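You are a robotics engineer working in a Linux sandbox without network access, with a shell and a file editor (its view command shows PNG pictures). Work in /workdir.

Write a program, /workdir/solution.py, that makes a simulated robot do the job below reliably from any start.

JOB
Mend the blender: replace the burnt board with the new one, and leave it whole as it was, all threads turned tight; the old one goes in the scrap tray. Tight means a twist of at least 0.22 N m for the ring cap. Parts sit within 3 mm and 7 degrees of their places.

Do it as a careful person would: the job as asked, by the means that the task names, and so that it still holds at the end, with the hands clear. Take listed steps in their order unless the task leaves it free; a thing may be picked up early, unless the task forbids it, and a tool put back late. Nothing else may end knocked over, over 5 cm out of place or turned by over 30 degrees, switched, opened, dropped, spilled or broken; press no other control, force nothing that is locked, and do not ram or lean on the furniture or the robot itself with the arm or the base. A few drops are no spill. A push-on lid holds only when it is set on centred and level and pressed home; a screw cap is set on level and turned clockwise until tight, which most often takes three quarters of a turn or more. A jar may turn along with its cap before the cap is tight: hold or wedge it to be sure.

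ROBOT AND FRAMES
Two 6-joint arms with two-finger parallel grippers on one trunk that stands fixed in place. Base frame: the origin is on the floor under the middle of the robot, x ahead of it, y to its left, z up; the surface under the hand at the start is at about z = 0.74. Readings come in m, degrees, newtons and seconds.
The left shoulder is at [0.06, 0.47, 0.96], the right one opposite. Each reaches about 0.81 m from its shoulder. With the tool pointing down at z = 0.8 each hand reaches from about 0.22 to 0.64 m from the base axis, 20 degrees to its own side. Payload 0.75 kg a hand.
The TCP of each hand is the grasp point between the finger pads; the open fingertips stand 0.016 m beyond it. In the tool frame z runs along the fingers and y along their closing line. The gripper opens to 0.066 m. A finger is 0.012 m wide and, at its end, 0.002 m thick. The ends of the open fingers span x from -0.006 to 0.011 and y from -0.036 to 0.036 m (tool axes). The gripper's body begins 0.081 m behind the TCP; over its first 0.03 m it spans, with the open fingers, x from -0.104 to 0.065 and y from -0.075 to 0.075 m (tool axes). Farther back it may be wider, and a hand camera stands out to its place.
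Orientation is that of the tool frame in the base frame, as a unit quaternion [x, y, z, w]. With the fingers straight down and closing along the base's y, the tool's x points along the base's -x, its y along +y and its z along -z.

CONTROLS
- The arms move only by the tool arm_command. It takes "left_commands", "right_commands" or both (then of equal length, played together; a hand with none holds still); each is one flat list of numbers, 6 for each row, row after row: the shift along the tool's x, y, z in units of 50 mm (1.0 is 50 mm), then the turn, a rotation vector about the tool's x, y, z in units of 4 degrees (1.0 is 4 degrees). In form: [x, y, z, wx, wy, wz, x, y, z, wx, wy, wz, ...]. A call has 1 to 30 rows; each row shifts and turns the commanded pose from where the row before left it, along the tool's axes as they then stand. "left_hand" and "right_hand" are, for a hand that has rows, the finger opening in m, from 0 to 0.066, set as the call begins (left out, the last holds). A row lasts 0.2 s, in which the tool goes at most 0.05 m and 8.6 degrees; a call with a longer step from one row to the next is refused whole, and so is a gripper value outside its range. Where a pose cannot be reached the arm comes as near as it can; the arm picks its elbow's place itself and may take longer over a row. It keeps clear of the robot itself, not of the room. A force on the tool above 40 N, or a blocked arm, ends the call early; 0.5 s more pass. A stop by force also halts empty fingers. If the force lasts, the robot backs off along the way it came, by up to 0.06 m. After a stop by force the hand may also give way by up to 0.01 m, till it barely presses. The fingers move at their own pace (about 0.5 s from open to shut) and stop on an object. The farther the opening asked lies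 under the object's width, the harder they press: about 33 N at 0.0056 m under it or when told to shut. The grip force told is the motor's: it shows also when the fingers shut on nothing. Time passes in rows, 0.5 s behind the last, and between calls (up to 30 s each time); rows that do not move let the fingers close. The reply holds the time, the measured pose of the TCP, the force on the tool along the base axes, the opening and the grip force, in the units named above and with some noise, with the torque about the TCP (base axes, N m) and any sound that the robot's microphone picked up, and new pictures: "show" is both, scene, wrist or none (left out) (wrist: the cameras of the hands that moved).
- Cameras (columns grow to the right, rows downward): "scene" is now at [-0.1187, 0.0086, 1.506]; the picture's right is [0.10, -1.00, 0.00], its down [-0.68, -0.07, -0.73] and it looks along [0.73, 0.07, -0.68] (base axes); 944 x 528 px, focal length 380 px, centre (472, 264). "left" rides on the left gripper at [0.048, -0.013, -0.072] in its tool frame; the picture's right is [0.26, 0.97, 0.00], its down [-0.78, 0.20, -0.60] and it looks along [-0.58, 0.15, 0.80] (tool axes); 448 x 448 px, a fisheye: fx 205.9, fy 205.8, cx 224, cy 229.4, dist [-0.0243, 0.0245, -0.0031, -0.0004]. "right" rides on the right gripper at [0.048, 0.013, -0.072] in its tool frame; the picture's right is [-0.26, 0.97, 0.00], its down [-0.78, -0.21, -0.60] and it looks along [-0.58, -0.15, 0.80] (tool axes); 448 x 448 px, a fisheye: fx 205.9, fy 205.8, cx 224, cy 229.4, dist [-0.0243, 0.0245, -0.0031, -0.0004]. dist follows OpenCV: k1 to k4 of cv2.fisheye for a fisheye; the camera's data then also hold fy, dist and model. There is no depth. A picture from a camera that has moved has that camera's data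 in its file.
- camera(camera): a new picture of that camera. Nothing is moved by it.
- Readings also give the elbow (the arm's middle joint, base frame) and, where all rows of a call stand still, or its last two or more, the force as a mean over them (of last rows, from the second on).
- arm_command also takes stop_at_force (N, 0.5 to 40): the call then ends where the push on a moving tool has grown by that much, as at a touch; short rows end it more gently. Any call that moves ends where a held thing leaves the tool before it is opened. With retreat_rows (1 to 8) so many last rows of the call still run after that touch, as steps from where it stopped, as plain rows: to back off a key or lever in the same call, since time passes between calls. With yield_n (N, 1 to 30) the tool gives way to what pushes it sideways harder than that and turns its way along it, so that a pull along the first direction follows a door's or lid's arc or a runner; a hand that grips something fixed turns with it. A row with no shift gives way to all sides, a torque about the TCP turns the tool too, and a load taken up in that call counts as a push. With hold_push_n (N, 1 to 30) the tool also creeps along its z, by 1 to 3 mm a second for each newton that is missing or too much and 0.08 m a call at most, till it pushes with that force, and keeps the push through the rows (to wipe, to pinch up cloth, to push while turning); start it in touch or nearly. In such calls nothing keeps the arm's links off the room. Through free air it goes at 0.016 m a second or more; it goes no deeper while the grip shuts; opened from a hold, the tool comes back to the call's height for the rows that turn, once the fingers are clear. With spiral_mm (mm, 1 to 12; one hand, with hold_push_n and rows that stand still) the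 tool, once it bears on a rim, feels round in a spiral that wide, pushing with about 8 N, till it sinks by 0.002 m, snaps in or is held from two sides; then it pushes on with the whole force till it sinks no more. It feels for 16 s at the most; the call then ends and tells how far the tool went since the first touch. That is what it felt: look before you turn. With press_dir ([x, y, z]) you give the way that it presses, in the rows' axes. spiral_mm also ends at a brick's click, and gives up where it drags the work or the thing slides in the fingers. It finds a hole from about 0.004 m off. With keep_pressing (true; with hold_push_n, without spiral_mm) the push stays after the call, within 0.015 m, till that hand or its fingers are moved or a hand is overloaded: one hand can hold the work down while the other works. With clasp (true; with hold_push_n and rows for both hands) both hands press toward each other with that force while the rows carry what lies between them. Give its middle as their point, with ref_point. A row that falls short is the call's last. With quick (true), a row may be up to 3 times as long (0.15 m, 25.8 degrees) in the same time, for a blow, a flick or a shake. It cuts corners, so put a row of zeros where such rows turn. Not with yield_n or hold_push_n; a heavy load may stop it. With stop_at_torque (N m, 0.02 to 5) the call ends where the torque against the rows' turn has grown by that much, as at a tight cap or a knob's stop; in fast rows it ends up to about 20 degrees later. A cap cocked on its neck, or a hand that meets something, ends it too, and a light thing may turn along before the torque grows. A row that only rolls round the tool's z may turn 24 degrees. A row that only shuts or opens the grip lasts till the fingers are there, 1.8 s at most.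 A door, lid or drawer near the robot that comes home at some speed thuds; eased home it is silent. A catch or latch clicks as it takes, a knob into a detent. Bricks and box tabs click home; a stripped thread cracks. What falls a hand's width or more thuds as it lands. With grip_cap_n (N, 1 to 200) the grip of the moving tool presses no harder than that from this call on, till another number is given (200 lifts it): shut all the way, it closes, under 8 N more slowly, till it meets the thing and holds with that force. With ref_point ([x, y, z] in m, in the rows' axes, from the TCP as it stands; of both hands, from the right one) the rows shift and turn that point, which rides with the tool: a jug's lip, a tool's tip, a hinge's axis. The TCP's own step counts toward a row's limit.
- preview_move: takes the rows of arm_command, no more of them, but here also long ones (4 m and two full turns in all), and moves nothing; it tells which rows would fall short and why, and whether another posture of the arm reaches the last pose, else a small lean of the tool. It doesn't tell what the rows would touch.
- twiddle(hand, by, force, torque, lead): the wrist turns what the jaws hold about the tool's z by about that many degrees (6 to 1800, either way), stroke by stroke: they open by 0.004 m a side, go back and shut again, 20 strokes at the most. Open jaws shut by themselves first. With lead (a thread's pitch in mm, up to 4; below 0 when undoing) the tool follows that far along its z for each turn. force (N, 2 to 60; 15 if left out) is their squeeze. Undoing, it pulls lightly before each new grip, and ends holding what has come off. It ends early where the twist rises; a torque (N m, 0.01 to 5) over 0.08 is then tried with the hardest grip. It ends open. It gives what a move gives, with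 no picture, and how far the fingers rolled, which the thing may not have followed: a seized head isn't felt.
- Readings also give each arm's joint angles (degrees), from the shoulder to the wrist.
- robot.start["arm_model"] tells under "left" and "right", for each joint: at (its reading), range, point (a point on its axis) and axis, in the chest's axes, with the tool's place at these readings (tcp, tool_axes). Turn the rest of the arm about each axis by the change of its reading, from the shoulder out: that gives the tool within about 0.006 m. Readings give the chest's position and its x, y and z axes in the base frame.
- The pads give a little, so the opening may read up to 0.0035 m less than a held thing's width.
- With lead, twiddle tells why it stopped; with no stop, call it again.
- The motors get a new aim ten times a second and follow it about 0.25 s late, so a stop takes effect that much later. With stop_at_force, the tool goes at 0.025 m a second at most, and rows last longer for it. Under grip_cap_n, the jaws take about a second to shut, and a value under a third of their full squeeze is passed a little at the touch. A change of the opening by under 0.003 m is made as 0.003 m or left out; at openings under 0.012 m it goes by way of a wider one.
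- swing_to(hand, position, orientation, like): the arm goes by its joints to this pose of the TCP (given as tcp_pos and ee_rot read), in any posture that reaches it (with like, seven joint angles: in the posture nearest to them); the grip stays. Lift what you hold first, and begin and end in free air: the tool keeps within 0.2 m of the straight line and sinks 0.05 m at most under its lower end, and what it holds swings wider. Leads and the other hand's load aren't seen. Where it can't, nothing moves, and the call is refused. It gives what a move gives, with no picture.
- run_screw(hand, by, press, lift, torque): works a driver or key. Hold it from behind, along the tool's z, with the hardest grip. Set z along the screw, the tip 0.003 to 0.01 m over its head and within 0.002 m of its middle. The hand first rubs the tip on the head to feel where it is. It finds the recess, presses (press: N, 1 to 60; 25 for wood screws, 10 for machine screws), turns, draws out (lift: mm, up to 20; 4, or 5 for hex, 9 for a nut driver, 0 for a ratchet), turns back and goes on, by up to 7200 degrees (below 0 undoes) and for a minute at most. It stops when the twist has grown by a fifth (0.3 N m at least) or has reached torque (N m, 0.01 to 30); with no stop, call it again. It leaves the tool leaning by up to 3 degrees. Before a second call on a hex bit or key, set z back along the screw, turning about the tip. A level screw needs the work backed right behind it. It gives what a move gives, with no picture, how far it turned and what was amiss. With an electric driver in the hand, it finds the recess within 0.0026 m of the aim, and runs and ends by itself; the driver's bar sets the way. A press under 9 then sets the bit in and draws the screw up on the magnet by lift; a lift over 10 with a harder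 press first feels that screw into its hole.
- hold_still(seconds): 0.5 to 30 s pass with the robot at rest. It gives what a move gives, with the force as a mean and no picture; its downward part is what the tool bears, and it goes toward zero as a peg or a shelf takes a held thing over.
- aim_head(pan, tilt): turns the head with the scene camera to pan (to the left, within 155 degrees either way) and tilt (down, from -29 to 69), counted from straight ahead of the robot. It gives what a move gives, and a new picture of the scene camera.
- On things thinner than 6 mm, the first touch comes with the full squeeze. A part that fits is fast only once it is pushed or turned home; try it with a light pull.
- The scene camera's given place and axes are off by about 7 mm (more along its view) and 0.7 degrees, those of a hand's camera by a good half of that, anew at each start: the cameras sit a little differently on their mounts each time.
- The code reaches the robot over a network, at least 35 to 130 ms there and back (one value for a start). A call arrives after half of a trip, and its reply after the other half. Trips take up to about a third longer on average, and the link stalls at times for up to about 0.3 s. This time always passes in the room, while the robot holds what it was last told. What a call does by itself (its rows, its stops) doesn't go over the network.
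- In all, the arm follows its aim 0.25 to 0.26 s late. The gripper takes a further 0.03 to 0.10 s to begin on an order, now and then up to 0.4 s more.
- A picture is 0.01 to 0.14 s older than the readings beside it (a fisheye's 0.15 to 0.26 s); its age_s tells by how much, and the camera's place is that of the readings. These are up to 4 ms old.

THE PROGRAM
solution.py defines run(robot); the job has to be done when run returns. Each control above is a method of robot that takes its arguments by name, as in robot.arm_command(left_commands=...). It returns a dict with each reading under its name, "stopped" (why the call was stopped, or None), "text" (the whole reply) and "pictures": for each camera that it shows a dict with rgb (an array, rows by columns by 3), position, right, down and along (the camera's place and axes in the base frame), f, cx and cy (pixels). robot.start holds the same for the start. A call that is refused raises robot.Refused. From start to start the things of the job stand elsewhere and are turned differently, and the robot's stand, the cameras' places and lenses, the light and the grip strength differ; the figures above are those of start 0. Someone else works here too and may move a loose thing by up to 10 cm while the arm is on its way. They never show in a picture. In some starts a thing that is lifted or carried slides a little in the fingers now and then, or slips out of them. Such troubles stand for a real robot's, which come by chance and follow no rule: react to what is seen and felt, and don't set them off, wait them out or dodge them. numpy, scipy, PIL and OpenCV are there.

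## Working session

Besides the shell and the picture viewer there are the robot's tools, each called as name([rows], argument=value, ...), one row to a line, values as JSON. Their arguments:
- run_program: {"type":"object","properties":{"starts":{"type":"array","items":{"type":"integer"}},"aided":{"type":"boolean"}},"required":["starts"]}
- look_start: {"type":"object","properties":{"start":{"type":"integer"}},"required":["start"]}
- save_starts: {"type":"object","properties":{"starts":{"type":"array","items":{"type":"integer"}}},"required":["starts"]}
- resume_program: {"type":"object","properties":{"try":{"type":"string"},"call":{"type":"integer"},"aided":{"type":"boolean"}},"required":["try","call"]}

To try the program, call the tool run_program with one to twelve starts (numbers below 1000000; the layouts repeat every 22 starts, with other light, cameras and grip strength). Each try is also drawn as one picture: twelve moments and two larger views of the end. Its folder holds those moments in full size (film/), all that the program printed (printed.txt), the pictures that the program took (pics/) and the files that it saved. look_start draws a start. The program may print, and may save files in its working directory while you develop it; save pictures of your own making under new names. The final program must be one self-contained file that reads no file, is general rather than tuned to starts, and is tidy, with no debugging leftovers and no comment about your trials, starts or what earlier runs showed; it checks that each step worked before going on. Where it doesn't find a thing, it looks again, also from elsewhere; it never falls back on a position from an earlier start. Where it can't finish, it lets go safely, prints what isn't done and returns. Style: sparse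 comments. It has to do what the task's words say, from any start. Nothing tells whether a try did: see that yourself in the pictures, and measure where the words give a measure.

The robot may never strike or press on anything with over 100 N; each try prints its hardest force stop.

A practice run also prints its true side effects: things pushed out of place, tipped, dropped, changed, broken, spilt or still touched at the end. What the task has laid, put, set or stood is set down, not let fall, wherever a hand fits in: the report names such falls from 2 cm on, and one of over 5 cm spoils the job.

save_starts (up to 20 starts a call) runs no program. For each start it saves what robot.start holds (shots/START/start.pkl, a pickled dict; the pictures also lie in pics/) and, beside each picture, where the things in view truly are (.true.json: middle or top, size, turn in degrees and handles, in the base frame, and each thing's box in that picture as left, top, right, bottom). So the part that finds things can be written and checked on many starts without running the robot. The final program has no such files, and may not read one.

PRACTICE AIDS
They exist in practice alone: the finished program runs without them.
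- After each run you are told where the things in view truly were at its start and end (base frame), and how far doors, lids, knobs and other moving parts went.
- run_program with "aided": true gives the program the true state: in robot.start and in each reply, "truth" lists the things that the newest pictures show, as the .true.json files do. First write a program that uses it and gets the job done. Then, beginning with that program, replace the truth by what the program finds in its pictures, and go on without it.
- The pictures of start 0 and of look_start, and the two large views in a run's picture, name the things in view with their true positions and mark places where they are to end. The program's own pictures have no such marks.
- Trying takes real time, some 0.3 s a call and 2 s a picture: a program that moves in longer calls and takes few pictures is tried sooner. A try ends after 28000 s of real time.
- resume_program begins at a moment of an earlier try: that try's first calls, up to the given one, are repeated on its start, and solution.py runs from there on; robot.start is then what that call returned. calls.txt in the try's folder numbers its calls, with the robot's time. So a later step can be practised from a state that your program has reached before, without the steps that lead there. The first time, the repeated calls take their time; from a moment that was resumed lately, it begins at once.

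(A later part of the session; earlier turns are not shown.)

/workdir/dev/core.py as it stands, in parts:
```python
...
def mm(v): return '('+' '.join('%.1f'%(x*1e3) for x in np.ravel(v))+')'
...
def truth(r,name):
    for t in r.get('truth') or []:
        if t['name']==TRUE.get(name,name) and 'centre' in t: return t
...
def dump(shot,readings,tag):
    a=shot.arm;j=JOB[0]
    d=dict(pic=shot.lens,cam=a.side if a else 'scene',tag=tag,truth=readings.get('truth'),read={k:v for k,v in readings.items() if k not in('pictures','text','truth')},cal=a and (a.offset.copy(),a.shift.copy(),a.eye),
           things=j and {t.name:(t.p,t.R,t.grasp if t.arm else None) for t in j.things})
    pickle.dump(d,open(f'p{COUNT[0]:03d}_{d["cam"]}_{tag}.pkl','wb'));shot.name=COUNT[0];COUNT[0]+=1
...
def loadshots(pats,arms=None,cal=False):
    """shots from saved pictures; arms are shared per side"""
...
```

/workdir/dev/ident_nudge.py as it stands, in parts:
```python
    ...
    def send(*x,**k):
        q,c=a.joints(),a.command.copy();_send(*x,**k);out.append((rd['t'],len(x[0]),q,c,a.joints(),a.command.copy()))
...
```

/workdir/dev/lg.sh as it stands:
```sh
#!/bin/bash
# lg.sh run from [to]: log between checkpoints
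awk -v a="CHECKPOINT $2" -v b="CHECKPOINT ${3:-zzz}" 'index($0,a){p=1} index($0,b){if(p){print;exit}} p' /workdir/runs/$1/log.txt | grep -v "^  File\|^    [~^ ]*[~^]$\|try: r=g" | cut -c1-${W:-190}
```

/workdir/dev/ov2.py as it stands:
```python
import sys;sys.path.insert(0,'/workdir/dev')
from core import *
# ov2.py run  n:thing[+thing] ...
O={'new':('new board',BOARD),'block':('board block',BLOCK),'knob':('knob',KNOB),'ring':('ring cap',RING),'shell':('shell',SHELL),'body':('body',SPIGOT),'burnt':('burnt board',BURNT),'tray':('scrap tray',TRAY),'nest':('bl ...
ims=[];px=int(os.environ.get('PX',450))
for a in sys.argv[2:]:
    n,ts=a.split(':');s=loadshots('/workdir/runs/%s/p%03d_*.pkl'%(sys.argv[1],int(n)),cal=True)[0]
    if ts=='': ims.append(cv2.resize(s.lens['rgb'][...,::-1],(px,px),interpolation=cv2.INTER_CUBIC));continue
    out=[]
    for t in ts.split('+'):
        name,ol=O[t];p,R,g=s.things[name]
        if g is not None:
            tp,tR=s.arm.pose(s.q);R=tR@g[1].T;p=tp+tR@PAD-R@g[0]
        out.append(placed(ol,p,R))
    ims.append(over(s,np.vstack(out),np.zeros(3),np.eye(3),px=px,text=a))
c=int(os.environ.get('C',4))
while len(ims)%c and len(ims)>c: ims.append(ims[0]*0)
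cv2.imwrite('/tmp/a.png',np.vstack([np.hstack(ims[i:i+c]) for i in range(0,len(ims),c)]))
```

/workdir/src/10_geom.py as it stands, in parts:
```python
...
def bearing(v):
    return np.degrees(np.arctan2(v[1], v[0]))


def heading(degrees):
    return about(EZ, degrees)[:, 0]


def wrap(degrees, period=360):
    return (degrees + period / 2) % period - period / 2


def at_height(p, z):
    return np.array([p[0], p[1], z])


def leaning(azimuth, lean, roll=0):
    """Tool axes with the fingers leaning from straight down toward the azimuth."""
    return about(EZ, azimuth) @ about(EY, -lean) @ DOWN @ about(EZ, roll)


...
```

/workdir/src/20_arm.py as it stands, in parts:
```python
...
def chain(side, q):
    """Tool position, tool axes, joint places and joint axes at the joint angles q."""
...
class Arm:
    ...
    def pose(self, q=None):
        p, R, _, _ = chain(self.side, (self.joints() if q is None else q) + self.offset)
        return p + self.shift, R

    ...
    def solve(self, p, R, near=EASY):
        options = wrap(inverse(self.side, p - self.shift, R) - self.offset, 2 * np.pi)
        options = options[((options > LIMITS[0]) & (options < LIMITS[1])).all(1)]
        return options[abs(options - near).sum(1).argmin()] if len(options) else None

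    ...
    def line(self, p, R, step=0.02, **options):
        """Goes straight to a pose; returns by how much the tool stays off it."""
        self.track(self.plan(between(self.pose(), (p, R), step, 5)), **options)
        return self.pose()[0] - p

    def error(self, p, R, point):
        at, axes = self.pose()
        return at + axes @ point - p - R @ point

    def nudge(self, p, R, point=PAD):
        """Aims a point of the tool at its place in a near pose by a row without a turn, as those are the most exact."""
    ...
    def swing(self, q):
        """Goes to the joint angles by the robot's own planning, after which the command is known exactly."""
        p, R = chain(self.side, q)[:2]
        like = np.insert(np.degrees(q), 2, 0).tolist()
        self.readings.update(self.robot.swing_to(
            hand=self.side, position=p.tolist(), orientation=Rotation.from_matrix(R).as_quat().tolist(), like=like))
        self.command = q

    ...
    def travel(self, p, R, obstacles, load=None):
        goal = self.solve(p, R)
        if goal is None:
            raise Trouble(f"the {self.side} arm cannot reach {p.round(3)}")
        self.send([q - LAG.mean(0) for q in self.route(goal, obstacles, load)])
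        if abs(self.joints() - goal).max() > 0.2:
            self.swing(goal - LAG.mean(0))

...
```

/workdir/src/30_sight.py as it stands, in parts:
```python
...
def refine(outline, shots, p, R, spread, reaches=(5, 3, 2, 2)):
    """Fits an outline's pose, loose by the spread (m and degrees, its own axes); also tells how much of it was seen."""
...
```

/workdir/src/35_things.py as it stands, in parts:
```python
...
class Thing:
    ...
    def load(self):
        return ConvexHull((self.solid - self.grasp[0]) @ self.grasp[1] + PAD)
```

View /tmp/a.png

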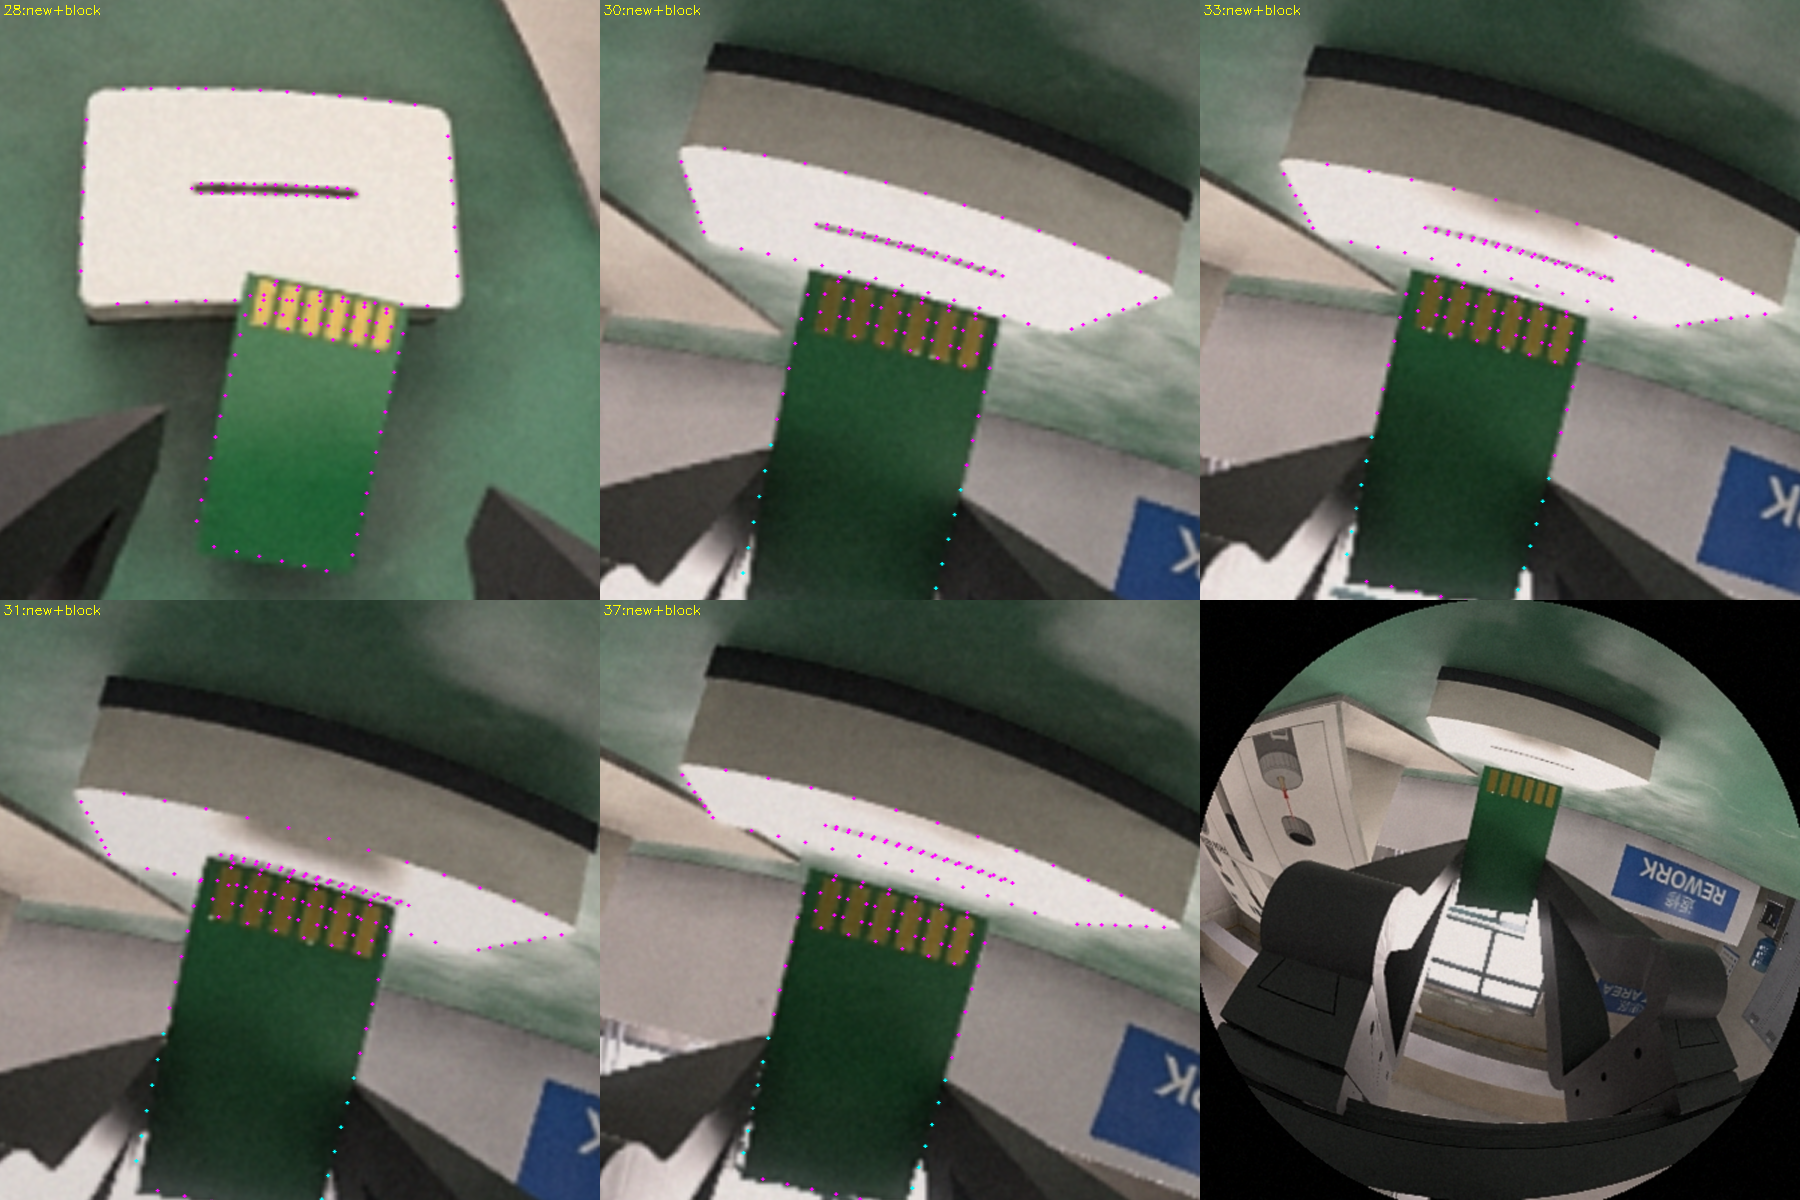

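```bash
cd /workdir; cat > dev/t_hold.py <<'EOF'
import sys;sys.path.insert(0,'/workdir/dev')
from core import *
np.set_printoptions(precision=1)
for f in sorted(glob.glob('runs/03[12]_*/p*checkhold-new.pkl')+glob.glob('runs/03[12]_*/p*standboard.pkl')):
    s=loadshots(f,cal=True)[0];p,R,g=s.things['new board']
    if g is None: continue
    tp,tR=s.arm.pose(s.q);R=tR@g[1].T;p=tp+tR@PAD-R@g[0];t=truth(dict(truth=s.truth),'new board');o='%s T yaw %s tilt %s'%(f[5:20],t and t['yaw'],t and t['tilt'])
    for sp in ([.004,.001,.004,3,6,1],[.012,.003,.012,15,20,4]):
        su,p1,R1=refine(BOARD,[s],p,R,sp,(5,3,2,2,1.5,1.5))
        o+=' | %.2f yaw %5.1f tilt %5.1f d %s'%(su,wrap(bearing(R1[:,1]),180)%180,np.degrees(np.arccos(-R1[2,0])),mm((p1-p)@R))
    print(o)
EOF
python dev/t_hold.py
```

```text
032_start0/p031 T yaw -170.0 tilt 88 | 0.63 yaw  10.1 tilt  84.1 d (0.1 0.4 0.3) | 0.63 yaw   9.9 tilt  83.9 d (0.1 0.7 0.6)
032_start0/p037 T yaw 90.0 tilt 2 | 1.00 yaw  90.1 tilt   0.9 d (1.8 0.7 0.8) | 1.00 yaw  90.8 tilt   1.1 d (1.7 0.8 1.0)
032_start0/p038 T yaw 90.0 tilt 1 | 1.00 yaw  90.0 tilt   0.3 d (0.1 0.0 -0.1) | 1.00 yaw  90.4 tilt   0.2 d (0.1 0.1 -0.1)
032_start0/p039 T yaw 90.0 tilt 1 | 1.00 yaw  90.1 tilt   0.2 d (0.0 0.0 -0.1) | 1.00 yaw  90.4 tilt   0.1 d (0.0 0.1 -0.1)
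032_start0/p040 T yaw 90.0 tilt 2 | 1.00 yaw  89.7 tilt   0.7 d (0.0 0.0 -0.1) | 1.00 yaw  90.1 tilt   0.5 d (0.0 0.0 -0.2)
032_start0/p041 T yaw 90.0 tilt 2 | 1.00 yaw  89.9 tilt   0.2 d (0.0 0.0 -0.1) | 1.00 yaw  90.1 tilt   0.2 d (0.0 0.0 -0.1)
032_start0/p042 T yaw 90.0 tilt 0 | 1.00 yaw  89.6 tilt   1.1 d (-0.1 0.0 0.6) | 1.00 yaw  89.9 tilt   1.2 d (-0.1 0.1 0.7)
032_start0/p043 T yaw 90.0 tilt 2 | 1.00 yaw  90.0 tilt   0.7 d (0.0 0.0 0.1) | 1.00 yaw  90.3 tilt   0.6 d (0.0 0.1 0.0)
032_start0/p044 T yaw 90.0 tilt 1 | 1.00 yaw  90.0 tilt   0.3 d (0.0 0.0 -0.1) | 1.00 yaw  90.1 tilt   0.3 d (0.0 0.0 -0.2)
032_start0/p045 T yaw 90.0 tilt 1 | 1.00 yaw  89.8 tilt   0.4 d (0.0 0.0 0.0) | 1.00 yaw  90.0 tilt   0.4 d (0.0 0.0 -0.0)
032_start0/p046 T yaw 90.0 tilt 1 | 1.00 yaw  89.8 tilt   0.1 d (-0.0 0.0 0.1) | 1.00 yaw  89.9 tilt   0.0 d (-0.0 0.0 0.0)
032_start4/p029 T yaw 70.0 tilt 11 | 0.93 yaw  76.0 tilt   7.0 d (-1.4 1.6 3.4) | 1.00 yaw  69.7 tilt  13.2 d (-2.2 1.4 4.2)
032_start4/p030 T yaw 70.0 tilt 6 | 0.97 yaw  76.3 tilt   4.2 d (-0.7 0.1 1.2) | 1.00 yaw  69.6 tilt   8.1 d (-1.3 -0.1 2.4)
032_start4/p031 T yaw 69.0 tilt 4 | 0.98 yaw  74.2 tilt   3.7 d (-0.5 -0.2 0.4) | 1.00 yaw  68.9 tilt   6.3 d (-0.8 -0.3 1.5)
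032_start4/p032 T yaw 70.0 tilt 1 | 1.00 yaw  74.3 tilt   0.9 d (-0.1 -0.1 0.3) | 1.00 yaw  69.7 tilt   3.3 d (-0.4 -0.1 1.1)
032_start4/p033 T yaw 70.0 tilt 1 | 0.98 yaw  74.6 tilt   0.8 d (-0.1 -0.0 0.4) | 1.00 yaw  70.1 tilt   3.1 d (-0.3 -0.1 1.2)
032_start4/p034 T yaw 71.0 tilt 4 | 1.00 yaw  75.0 tilt   3.5 d (-0.2 -0.2 1.0) | 1.00 yaw  71.3 tilt   5.4 d (-0.4 -0.1 1.8)
032_start4/p035 T yaw 71.0 tilt 1 | 0.98 yaw  74.0 tilt   1.2 d (-0.1 0.1 0.7) | 1.00 yaw  70.5 tilt   2.8 d (-0.2 0.1 1.3)
032_start4/p036 T yaw 71.0 tilt 0 | 0.97 yaw  74.4 tilt   1.0 d (-0.1 0.0 0.2) | 0.98 yaw  68.7 tilt   2.7 d (-0.2 0.0 1.7)
032_start4/p037 T yaw 71.0 tilt 1 | 0.98 yaw  74.4 tilt   0.9 d (-0.0 -0.0 0.6) | 0.98 yaw  70.6 tilt   1.9 d (-0.1 0.0 1.2)
032_start4/p038 T yaw 71.0 tilt 1 | 0.98 yaw  74.1 tilt   0.5 d (-0.1 -0.0 0.4) | 0.98 yaw  70.4 tilt   1.5 d (-0.2 -0.0 1.0)
032_start4/p039 T yaw 71.0 tilt 1 | 1.00 yaw  74.1 tilt   1.1 d (-0.1 0.0 0.3) | 1.00 yaw  71.3 tilt   2.3 d (-0.1 0.0 0.7)
032_start4/p040 T yaw 71.0 tilt 0 | 0.98 yaw  74.7 tilt   0.4 d (-0.0 0.0 0.1) | 0.98 yaw  70.9 tilt   1.9 d (-0.2 0.0 0.9)
032_start4/p041 T yaw 71.0 tilt 0 | 0.98 yaw  74.0 tilt   0.3 d (-0.0 0.0 0.4) | 1.00 yaw  70.0 tilt   1.9 d (-0.2 0.0 1.2)
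032_start6/p031 T yaw 170.0 tilt 85 | 0.92 yaw 170.1 tilt  86.0 d (0.1 0.2 0.9) | 0.92 yaw 170.1 tilt  85.9 d (0.1 0.2 1.0)
032_start6/p037 T yaw 92.0 tilt 1 | 1.00 yaw  92.1 tilt   1.2 d (0.6 -0.8 0.8) | 1.00 yaw  92.8 tilt   1.2 d (0.6 -0.8 0.8)
032_start6/p038 T yaw 92.0 tilt 1 | 1.00 yaw  91.6 tilt   0.5 d (0.0 -0.0 0.1) | 1.00 yaw  92.6 tilt   0.4 d (0.0 0.0 0.1)
```

```bash
cd /workdir; dev/lg.sh 032_start0 stand_board hold_body | awk '/^glance board block/{p=1} p' | grep -v "pic \|refine\|check_hold new" | cut -c1-150 | sed 's/ Tz.*//; s/\[yaw[^]]*\]\]//' | head -90
```

```text
glance board block (483.8 267.5 759.0) TRUE [0.48, 0.27, 0.748] yaw -90.0 tilt 0 z [0.74, 0.757]
glance -> None board block (483.4 267.3 759.4) TRUE [0.48, 0.27, 0.748] yaw -90.0 tilt 0 z [0.74, 0.757]
line -> l (475.0 267.0 815.8) err (1.2 -2.5 0.4) F [-6.4, 3.7, 4.8]
line -> l (475.0 267.0 815.8) err (0.5 -0.7 1.4) F [-1.8, 1.9, -4.9]
line -> l (475.0 267.0 815.8) err (-0.7 -0.2 -1.1) F [1.7, -1.5, 2.1]
line -> l (475.0 267.0 815.8) err (-0.7 -0.0 -1.4) F [-1.2, 0.7, -7.1]
line -> l (475.0 267.0 815.8) err (0.3 -0.9 0.9) F [6.0, -4.9, -7.3]
check_hold -> None new board (483.1 266.2 795.5) TRUE [0.483, 0.269, 0.794] yaw 90.0 tilt 1 z [0.768, 0.82] grasp (-1
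glance board block (483.4 267.3 759.4) TRUE [0.48, 0.27, 0.748] yaw -90.0 tilt 0 z [0.74, 0.757]
glance -> None board block (483.4 267.4 759.4) TRUE [0.48, 0.27, 0.748] yaw -90.0 tilt 0 z [0.74, 0.757]
seat new board grasp (-11.3 0.3 1.0)
  line -> l (475.1 267.2 810.9) err (0.8 0.1 1.2) F [1.6, -0.3, 2.4]
  line -> l (475.1 267.2 810.9) err (-0.4 -0.5 -1.1) F [-0.3, 0.1, 2.8]
  line -> l (475.1 267.2 810.9) err (-0.6 0.9 -2.2) F [6.4, -3.6, -6.4]
  line -> l (475.1 267.2 810.9) err (0.0 0.3 -0.5) F [6.0, -3.5, -4.9]
  line -> l (475.1 267.2 810.9) err (0.9 -0.6 0.7) F [-1.8, 1.0, -6.3]
  line -> l (475.1 267.2 801.4) err (1.1 -2.0 4.8) F [-1.2, 1.4, 7.0]
  line -> l (475.1 267.2 812.9) err (0.4 0.4 -0.1) F [3.8, -4.5, -6.1]
  check_hold -> None new board (483.1 267.8 791.7) TRUE [0.483, 0.27, 0.79] yaw 90.0 tilt 1 z [0.764, 0.816] grasp (-
  line -> l (473.5 267.2 810.9) err (0.5 -1.2 1.3) F [3.6, -1.2, 2.6]
  line -> l (473.5 267.2 810.9) err (-0.8 0.1 -0.3) F [0.4, 0.4, 2.4]
  line -> l (473.5 267.2 810.9) err (0.5 -0.1 0.4) F [-6.2, 4.3, 3.5]
  line -> l (473.5 267.2 810.9) err (0.5 -0.1 0.2) F [-1.5, 0.3, 1.7]
  line -> l (473.5 267.2 810.9) err (0.4 0.5 -0.3) F [0.5, -2.1, 1.8]
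  line -> l (473.5 267.2 801.4) err (2.2 -2.7 4.5) F [-2.8, 2.2, 6.3]
  line -> l (473.5 267.2 812.9) err (-0.2 -0.2 0.8) F [5.3, -4.9, -7.6]
  check_hold -> None new board (481.4 266.3 792.7) TRUE [0.481, 0.269, 0.791] yaw 90.0 tilt 2 z [0.765, 0.817] grasp 
  line -> l (476.4 267.2 810.9) err (-0.6 -0.2 -0.6) F [-7.5, 4.2, 2.9]
  line -> l (476.4 267.2 810.9) err (0.1 -0.2 -0.0) F [-3.1, 1.0, -6.7]
  line -> l (476.4 267.2 801.4) err (2.6 0.9 4.6) F [-2.0, 1.4, 8.8]
  line -> l (476.4 267.2 812.9) err (-0.4 1.1 -0.1) F [3.6, -3.3, -7.7]
  check_hold -> None new board (484.5 268.0 792.2) TRUE [0.484, 0.271, 0.791] yaw 90.0 tilt 2 z [0.764, 0.817] grasp 
  line -> l (474.8 265.7 810.9) err (1.0 0.1 1.1) F [-2.9, 3.7, 4.6]
  line -> l (474.8 265.7 810.9) err (-0.8 -0.8 -0.3) F [-2.6, 4.3, 4.9]
  line -> l (474.8 265.7 810.9) err (-0.1 0.8 -0.4) F [-2.8, 0.8, -5.8]
  line -> l (474.8 265.7 810.9) err (0.2 -0.9 0.4) F [6.3, -4.6, -6.5]
  line -> l (474.8 265.7 810.9) err (-0.2 1.2 0.2) F [0.2, 0.5, 3.0]
  line -> l (474.8 265.7 801.4) err (0.8 -0.7 4.5) F [-9.7, 7.0, 11.5]
  line -> l (474.8 265.7 812.9) err (0.2 0.9 0.9) F [5.8, -5.3, -6.7]
  check_hold -> None new board (482.2 266.8 792.6) TRUE [0.482, 0.269, 0.791] yaw 90.0 tilt 0 z [0.765, 0.817] grasp 
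  line -> l (474.9 268.7 810.6) err (0.0 -0.4 0.6) F [1.4, -1.8, 3.9]
  line -> l (474.9 268.7 810.6) err (0.3 1.5 -0.1) F [-3.2, 3.7, 3.9]
  line -> l (474.9 268.7 810.6) err (0.4 -0.5 0.6) F [-2.9, 2.2, 2.6]
  line -> l (474.9 268.7 810.6) err (-0.6 0.2 -0.1) F [2.8, -1.2, 3.0]
  line -> l (474.9 268.7 810.6) err (-0.4 0.6 -0.5) F [-5.2, 3.3, 2.6]
  line -> l (474.9 268.7 801.1) err (2.5 0.3 4.5) F [-6.6, 4.7, 9.9]
  line -> l (474.9 268.7 812.6) err (0.1 -2.2 2.3) F [6.3, -4.5, -8.2]
  check_hold -> None new board (482.8 266.5 794.0) TRUE [0.482, 0.269, 0.792] yaw 90.0 tilt 2 z [0.766, 0.819] grasp 
  line -> l (471.9 267.3 810.6) err (-0.1 -1.3 -0.3) F [3.6, -1.5, 2.7]
  line -> l (471.9 267.3 810.6) err (0.2 -0.7 1.5) F [4.7, -4.9, -6.5]
  line -> l (471.9 267.3 810.6) err (-0.6 -0.3 0.6) F [0.3, 0.3, 2.5]
  line -> l (471.9 267.3 810.6) err (-0.1 0.2 0.1) F [-4.1, 2.1, 3.6]
  line -> l (471.9 267.3 801.1) err (2.6 -0.9 4.5) F [-5.5, 4.7, 11.2]
  line -> l (471.9 267.3 812.6) err (0.3 0.5 -0.2) F [5.6, -4.8, -6.9]
  check_hold -> None new board (479.9 268.2 791.1) TRUE [0.48, 0.271, 0.789] yaw 90.0 tilt 1 z [0.763, 0.816] grasp (
  line -> l (477.8 267.3 810.6) err (0.1 0.4 -1.1) F [-6.0, 3.3, 3.4]
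  line -> l (477.8 267.3 810.6) err (-0.1 0.2 -1.5) F [5.0, -4.2, -6.7]
  line -> l (477.8 267.3 810.6) err (-0.2 0.1 0.3) F [5.4, -5.5, -7.6]
  line -> l (477.8 267.3 801.1) err (0.9 -0.1 4.8) F [-6.7, 3.0, 8.3]
  line -> l (477.8 267.3 812.6) err (-0.4 -0.4 -0.2) F [6.3, -4.7, -7.2]
  check_hold -> None new board (484.8 266.9 790.8) TRUE [0.484, 0.269, 0.789] yaw 90.0 tilt 1 z [0.763, 0.816] grasp 
  line -> l (473.0 265.2 810.6) err (0.2 0.3 0.8) F [2.9, 0.1, 2.8]
  line -> l (473.0 265.2 810.6) err (-0.6 0.3 0.1) F [3.7, -0.3, 2.5]
  line -> l (473.0 265.2 810.6) err (-0.7 0.4 -0.7) F [-5.0, 3.0, 3.6]
  line -> l (473.0 265.2 810.6) err (0.1 -0.3 0.8) F [0.2, 0.2, -6.2]
  line -> l (473.0 265.2 810.6) err (0.8 -1.5 0.2) F [-4.3, 2.8, 4.1]
  line -> l (473.0 265.2 801.1) err (1.0 -1.6 4.7) F [-5.3, 4.6, 8.8]
  line -> l (473.0 265.2 812.6) err (-0.3 -0.2 0.6) F [5.4, -5.4, -6.9]
  check_hold -> None new board (480.2 265.6 791.9) TRUE [0.48, 0.268, 0.79] yaw 90.0 tilt 1 z [0.764, 0.816] grasp (-
  line -> l (476.7 269.4 810.6) err (0.3 1.0 0.3) F [-6.6, 2.6, 3.7]
  line -> l (476.7 269.4 810.6) err (-0.6 0.7 -0.2) F [-4.5, 4.7, 4.5]
  line -> l (476.7 269.4 810.6) err (-0.5 0.0 -1.1) F [-4.7, 4.2, 5.1]
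  line -> l (476.7 269.4 810.6) err (-0.4 0.1 -0.5) F [3.8, -3.6, -7.1]
  line -> l (476.7 269.4 810.6) err (-1.1 -0.7 -0.0) F [5.7, -3.5, -6.3]
  line -> l (476.7 269.4 801.1) err (-0.2 -1.5 1.3) F [-5.3, 3.3, 4.6]
  line -> l (476.7 269.4 793.6) err (-0.0 -1.4 1.4) F [-5.2, 1.5, 5.5]
seat -> None new board (480.2 265.6 791.9) TRUE [0.484, 0.271, 0.772] yaw 89.0 tilt 2 z [0.746, 0.798] grasp (-11.2 0
let_go new board grasp (-11.2 0.2 0.9)
  grip -> l (0.045,) 0.0448 0.1N
  line -> l (476.7 267.8 830.1) err (1.1 -0.2 1.3) F [6.4, -4.0, -6.6]
let_go -> None new board (484.6 267.7 773.8) TRUE [0.485, 0.27, 0.771] yaw 90.0 tilt 2 z [0.745, 0.797]
== CHECKPOINT hold_body call 249 t 573.2 real 206 cpu 15
```

```bash
cd /workdir; cat > dev/ident.py <<'EOF'
from core import *
def ident(robot):
    np.set_printoptions(precision=2)
    rd=dict(robot.start);a=Arm(robot,rd,'left');S=SHOULDER['left'];rng=np.random.default_rng(int(rd['left_tcp_pos'][0]*1e4));f=open('log.txt','w');out=[]
    a.swing(a.solve(at_height(S+heading(15)*.28,1.08),leaning(15,0)))
    BAND=np.radians([[-.12,.25,-.05,-.1,-.12,-.1],[.12,2.3,.58,.1,.42,.1]])
    def plain(shift):
        at,axes,places,pivots=chain('left',a.command)
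        drive=np.linalg.pinv(np.hstack([np.cross(pivots,at-places),pivots]))[:3]
        a.send([a.command+shift@drive],still=1)
    for name,(r,z,lean) in dict(A=(.5,.975,0),B=(.62,.80,51),C=(.45,.80,0),D=(.55,.975,14),E=(.46,.80,51),F=(.54,.92,0)).items():
        for k in range(8):
            v=k%4;p=at_height(S+heading(8)*r,z)+rng.normal(0,.005,3)*FLAT;R=leaning(8,lean)
            a.travel(p+EZ*.04+rng.normal(0,.02,3)*FLAT-heading(8)*.04,R,np.array([[2.,2,2,0]]))
            t=p+EZ*.021;a.line(t,R);e=a.error(t,R,PAD);E=[e];bias=0
            for j in range(7):
                t=t-EZ*.003
                if v==0: plain(-EZ*.003-.5*e)
                elif v==1: plain(-EZ*.003-e*[.9,.9,0])
                elif v==2: a.band=BAND.copy();a.nudge(t+.3*e,R)
                else: bias=bias-.5*e;a.line(t+bias,R)
                e=a.error(t,R,PAD);E.append(e)
            out.append((name,v,np.array(E)))
    pickle.dump(out,open('ident.pkl','wb'))
EOF
python -c "import solution"; cat > dev/t_id6.py <<'EOF'
import sys,pickle,numpy as np
np.set_printoptions(precision=1,suppress=True,linewidth=200)
out=sum([pickle.load(open(f,'rb')) for f in sys.argv[1:]],[])
for v in sorted({o[1] for o in out}):
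    E=np.array([o[2] for o in out if o[1]==v])*1e3
    print('V',v,'rms xy by step',np.sqrt((E[...,:2]**2).sum(2).mean(0)),'z',np.sqrt((E[...,2]**2).mean(0)))
    print('    ',*['%s %s'%(n,np.sqrt((np.array([o[2][3:] for o in out if o[1]==v and o[0]==n])**2).mean((0,1)))*1e3) for n in 'ABCDEF'])
EOF
```

```text
(no output)
```

run_program(starts=[4,0], aided=true)

```text
start 4: the program ran to its end; ended at 556 s after 433 calls; force stops 0; side effects: none; picture: runs/040_start4/film.png
truly, at the start (base frame, m): new board middle [0.637, 0.351, 0.75], turned -114.0 degrees; handle shell middle [0.52, 0.17, 0.903], turned -90.0 degrees; ring cap middle [0.52, 0.17, 0.947], turned -90.0 degrees; top knob middle [0.52, 0.17, 0.96], turned -90.0 degrees; scrap tray top [0.56, -0.13, 0.744], turned -90.0 degrees; blender body middle [0.52, 0.17, 0.854], turned -90.0 degrees
truly, at the end (base frame, m): new board middle [0.637, 0.351, 0.75], turned -114.0 degrees; handle shell middle [0.52, 0.17, 0.903], turned -90.0 degrees; ring cap middle [0.52, 0.17, 0.947], turned -90.0 degrees; top knob middle [0.52, 0.17, 0.96], turned -90.0 degrees; scrap tray top [0.56, -0.13, 0.744], turned -90.0 degrees; board block middle [0.681, 0.345, 0.748], turned -103.0 degrees; blender body middle [0.52, 0.17, 0.854], turned -90.0 degrees

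start 0: the program ran to its end; ended at 569 s after 433 calls; force stops 0; side effects: none; picture: runs/040_start0/film.png
truly, at the start (base frame, m): new board middle [0.519, -0.025, 0.744], turned 36.0 degrees; handle shell middle [0.42, 0.07, 0.903], turned -90.0 degrees; ring cap middle [0.42, 0.07, 0.947], turned -90.0 degrees; top knob middle [0.42, 0.07, 0.96], turned -90.0 degrees; scrap tray top [0.46, -0.23, 0.744], turned -90.0 degrees; blender body middle [0.42, 0.07, 0.854], turned -90.0 degrees; scrap tray middle [0.46, -0.23, 0.757], turned -90.0 degrees
truly, at the end (base frame, m): new board middle [0.519, -0.025, 0.744], turned 36.0 degrees; handle shell middle [0.42, 0.07, 0.903], turned -90.0 degrees; ring cap middle [0.42, 0.07, 0.947], turned -90.0 degrees; top knob middle [0.42, 0.07, 0.96], turned -90.0 degrees; scrap tray top [0.46, -0.23, 0.744], turned -90.0 degrees; board block middle [0.48, 0.27, 0.748], turned -90.0 degrees; blender body middle [0.42, 0.07, 0.854], turned -90.0 degrees; scrap tray middle [0.46, -0.23, 0.757], turned -90.0 degrees
```

```bash
cd /workdir; python dev/t_id6.py runs/040_*/ident.pkl
```

```text
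V 0 rms xy by step [1.8 1.1 1.2 1.3 0.9 0.9 1.2 1.3] z [1.7 1.2 1.6 2.  1.5 1.3 1.  1.4]
     A [1.2 0.6 2. ] B [0.8 0.4 1.1] C [1.6 0.7 1.4] D [0.7 0.6 1.6] E [0.7 0.6 0.7] F [0.7 0.4 1.8]
V 1 rms xy by step [1.7 1.1 0.9 1.3 0.9 1.1 1.3 1.4] z [1.7 1.8 2.6 2.9 2.9 3.  2.6 2.3]
     A [0.7 0.4 2.2] B [1.1 0.9 3.9] C [1.4 0.5 2.5] D [0.7 0.6 2.4] E [1.1 0.7 3.1] F [0.9 0.6 2.1]
V 2 rms xy by step [1.8 1.2 1.1 1.  1.2 1.  0.8 0.8] z [1.9 1.2 1.6 1.  1.1 1.4 1.  0.9]
     A [0.5 0.3 0.9] B [0.6 0.8 1.3] C [1.4 0.4 1. ] D [0.8 0.4 1.2] E [0.7 0.5 1. ] F [0.8 0.3 1. ]
V 3 rms xy by step [1.4 1.  1.2 1.1 0.8 0.9 0.8 1. ] z [1.9 1.3 1.5 1.6 1.3 1.4 1.7 1.5]
     A [0.5 0.8 1.2] B [0.6 1.  1. ] C [0.5 0.6 1. ] D [0.5 0.3 1.8] E [0.7 0.7 0.8] F [1.1 0.4 2.5]
```

```bash
cd /workdir; ls runs/032_start0/*.pkl | sed 's/.*\///' | grep -v ck_ | tail -22 | tr '\n' ' '; PX=450 C=4 python dev/ov2.py 032_start0 50:knob 52:knob 53:ring 54:ring 56:shell 57:shell 59:body 60:body 61:burnt+body 62:burnt 63:tray 65:burnt
```

```text
p046_left_checkhold-new.pkl p047_right_holdbody.pkl p048_left_inspect-knob.pkl p049_left_inspect-knob.pkl p050_left_take-knob.pkl p051_left_checkhold-knob.pkl p052_left_checkhold-knob.pkl p053_left_take-ring.pkl p054_left_checkhold-ring.pkl p055_left_checkhold-ring.pkl p056_left_take-shell.pkl p057_left_checkhold-shell.pkl p058_left_checkhold-shell.pkl p059_left_inspect-body.pkl p060_left_inspect-body.pkl p061_left_removeburnt.pkl p062_left_checkhold-burnt.pkl p063_right_inspect-scrap.pkl p064_right_inspect-scrap.pkl p065_right_inspect-burnt.pkl p066_right_inspect-burnt.pkl p067_left_develop.pkl 
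```

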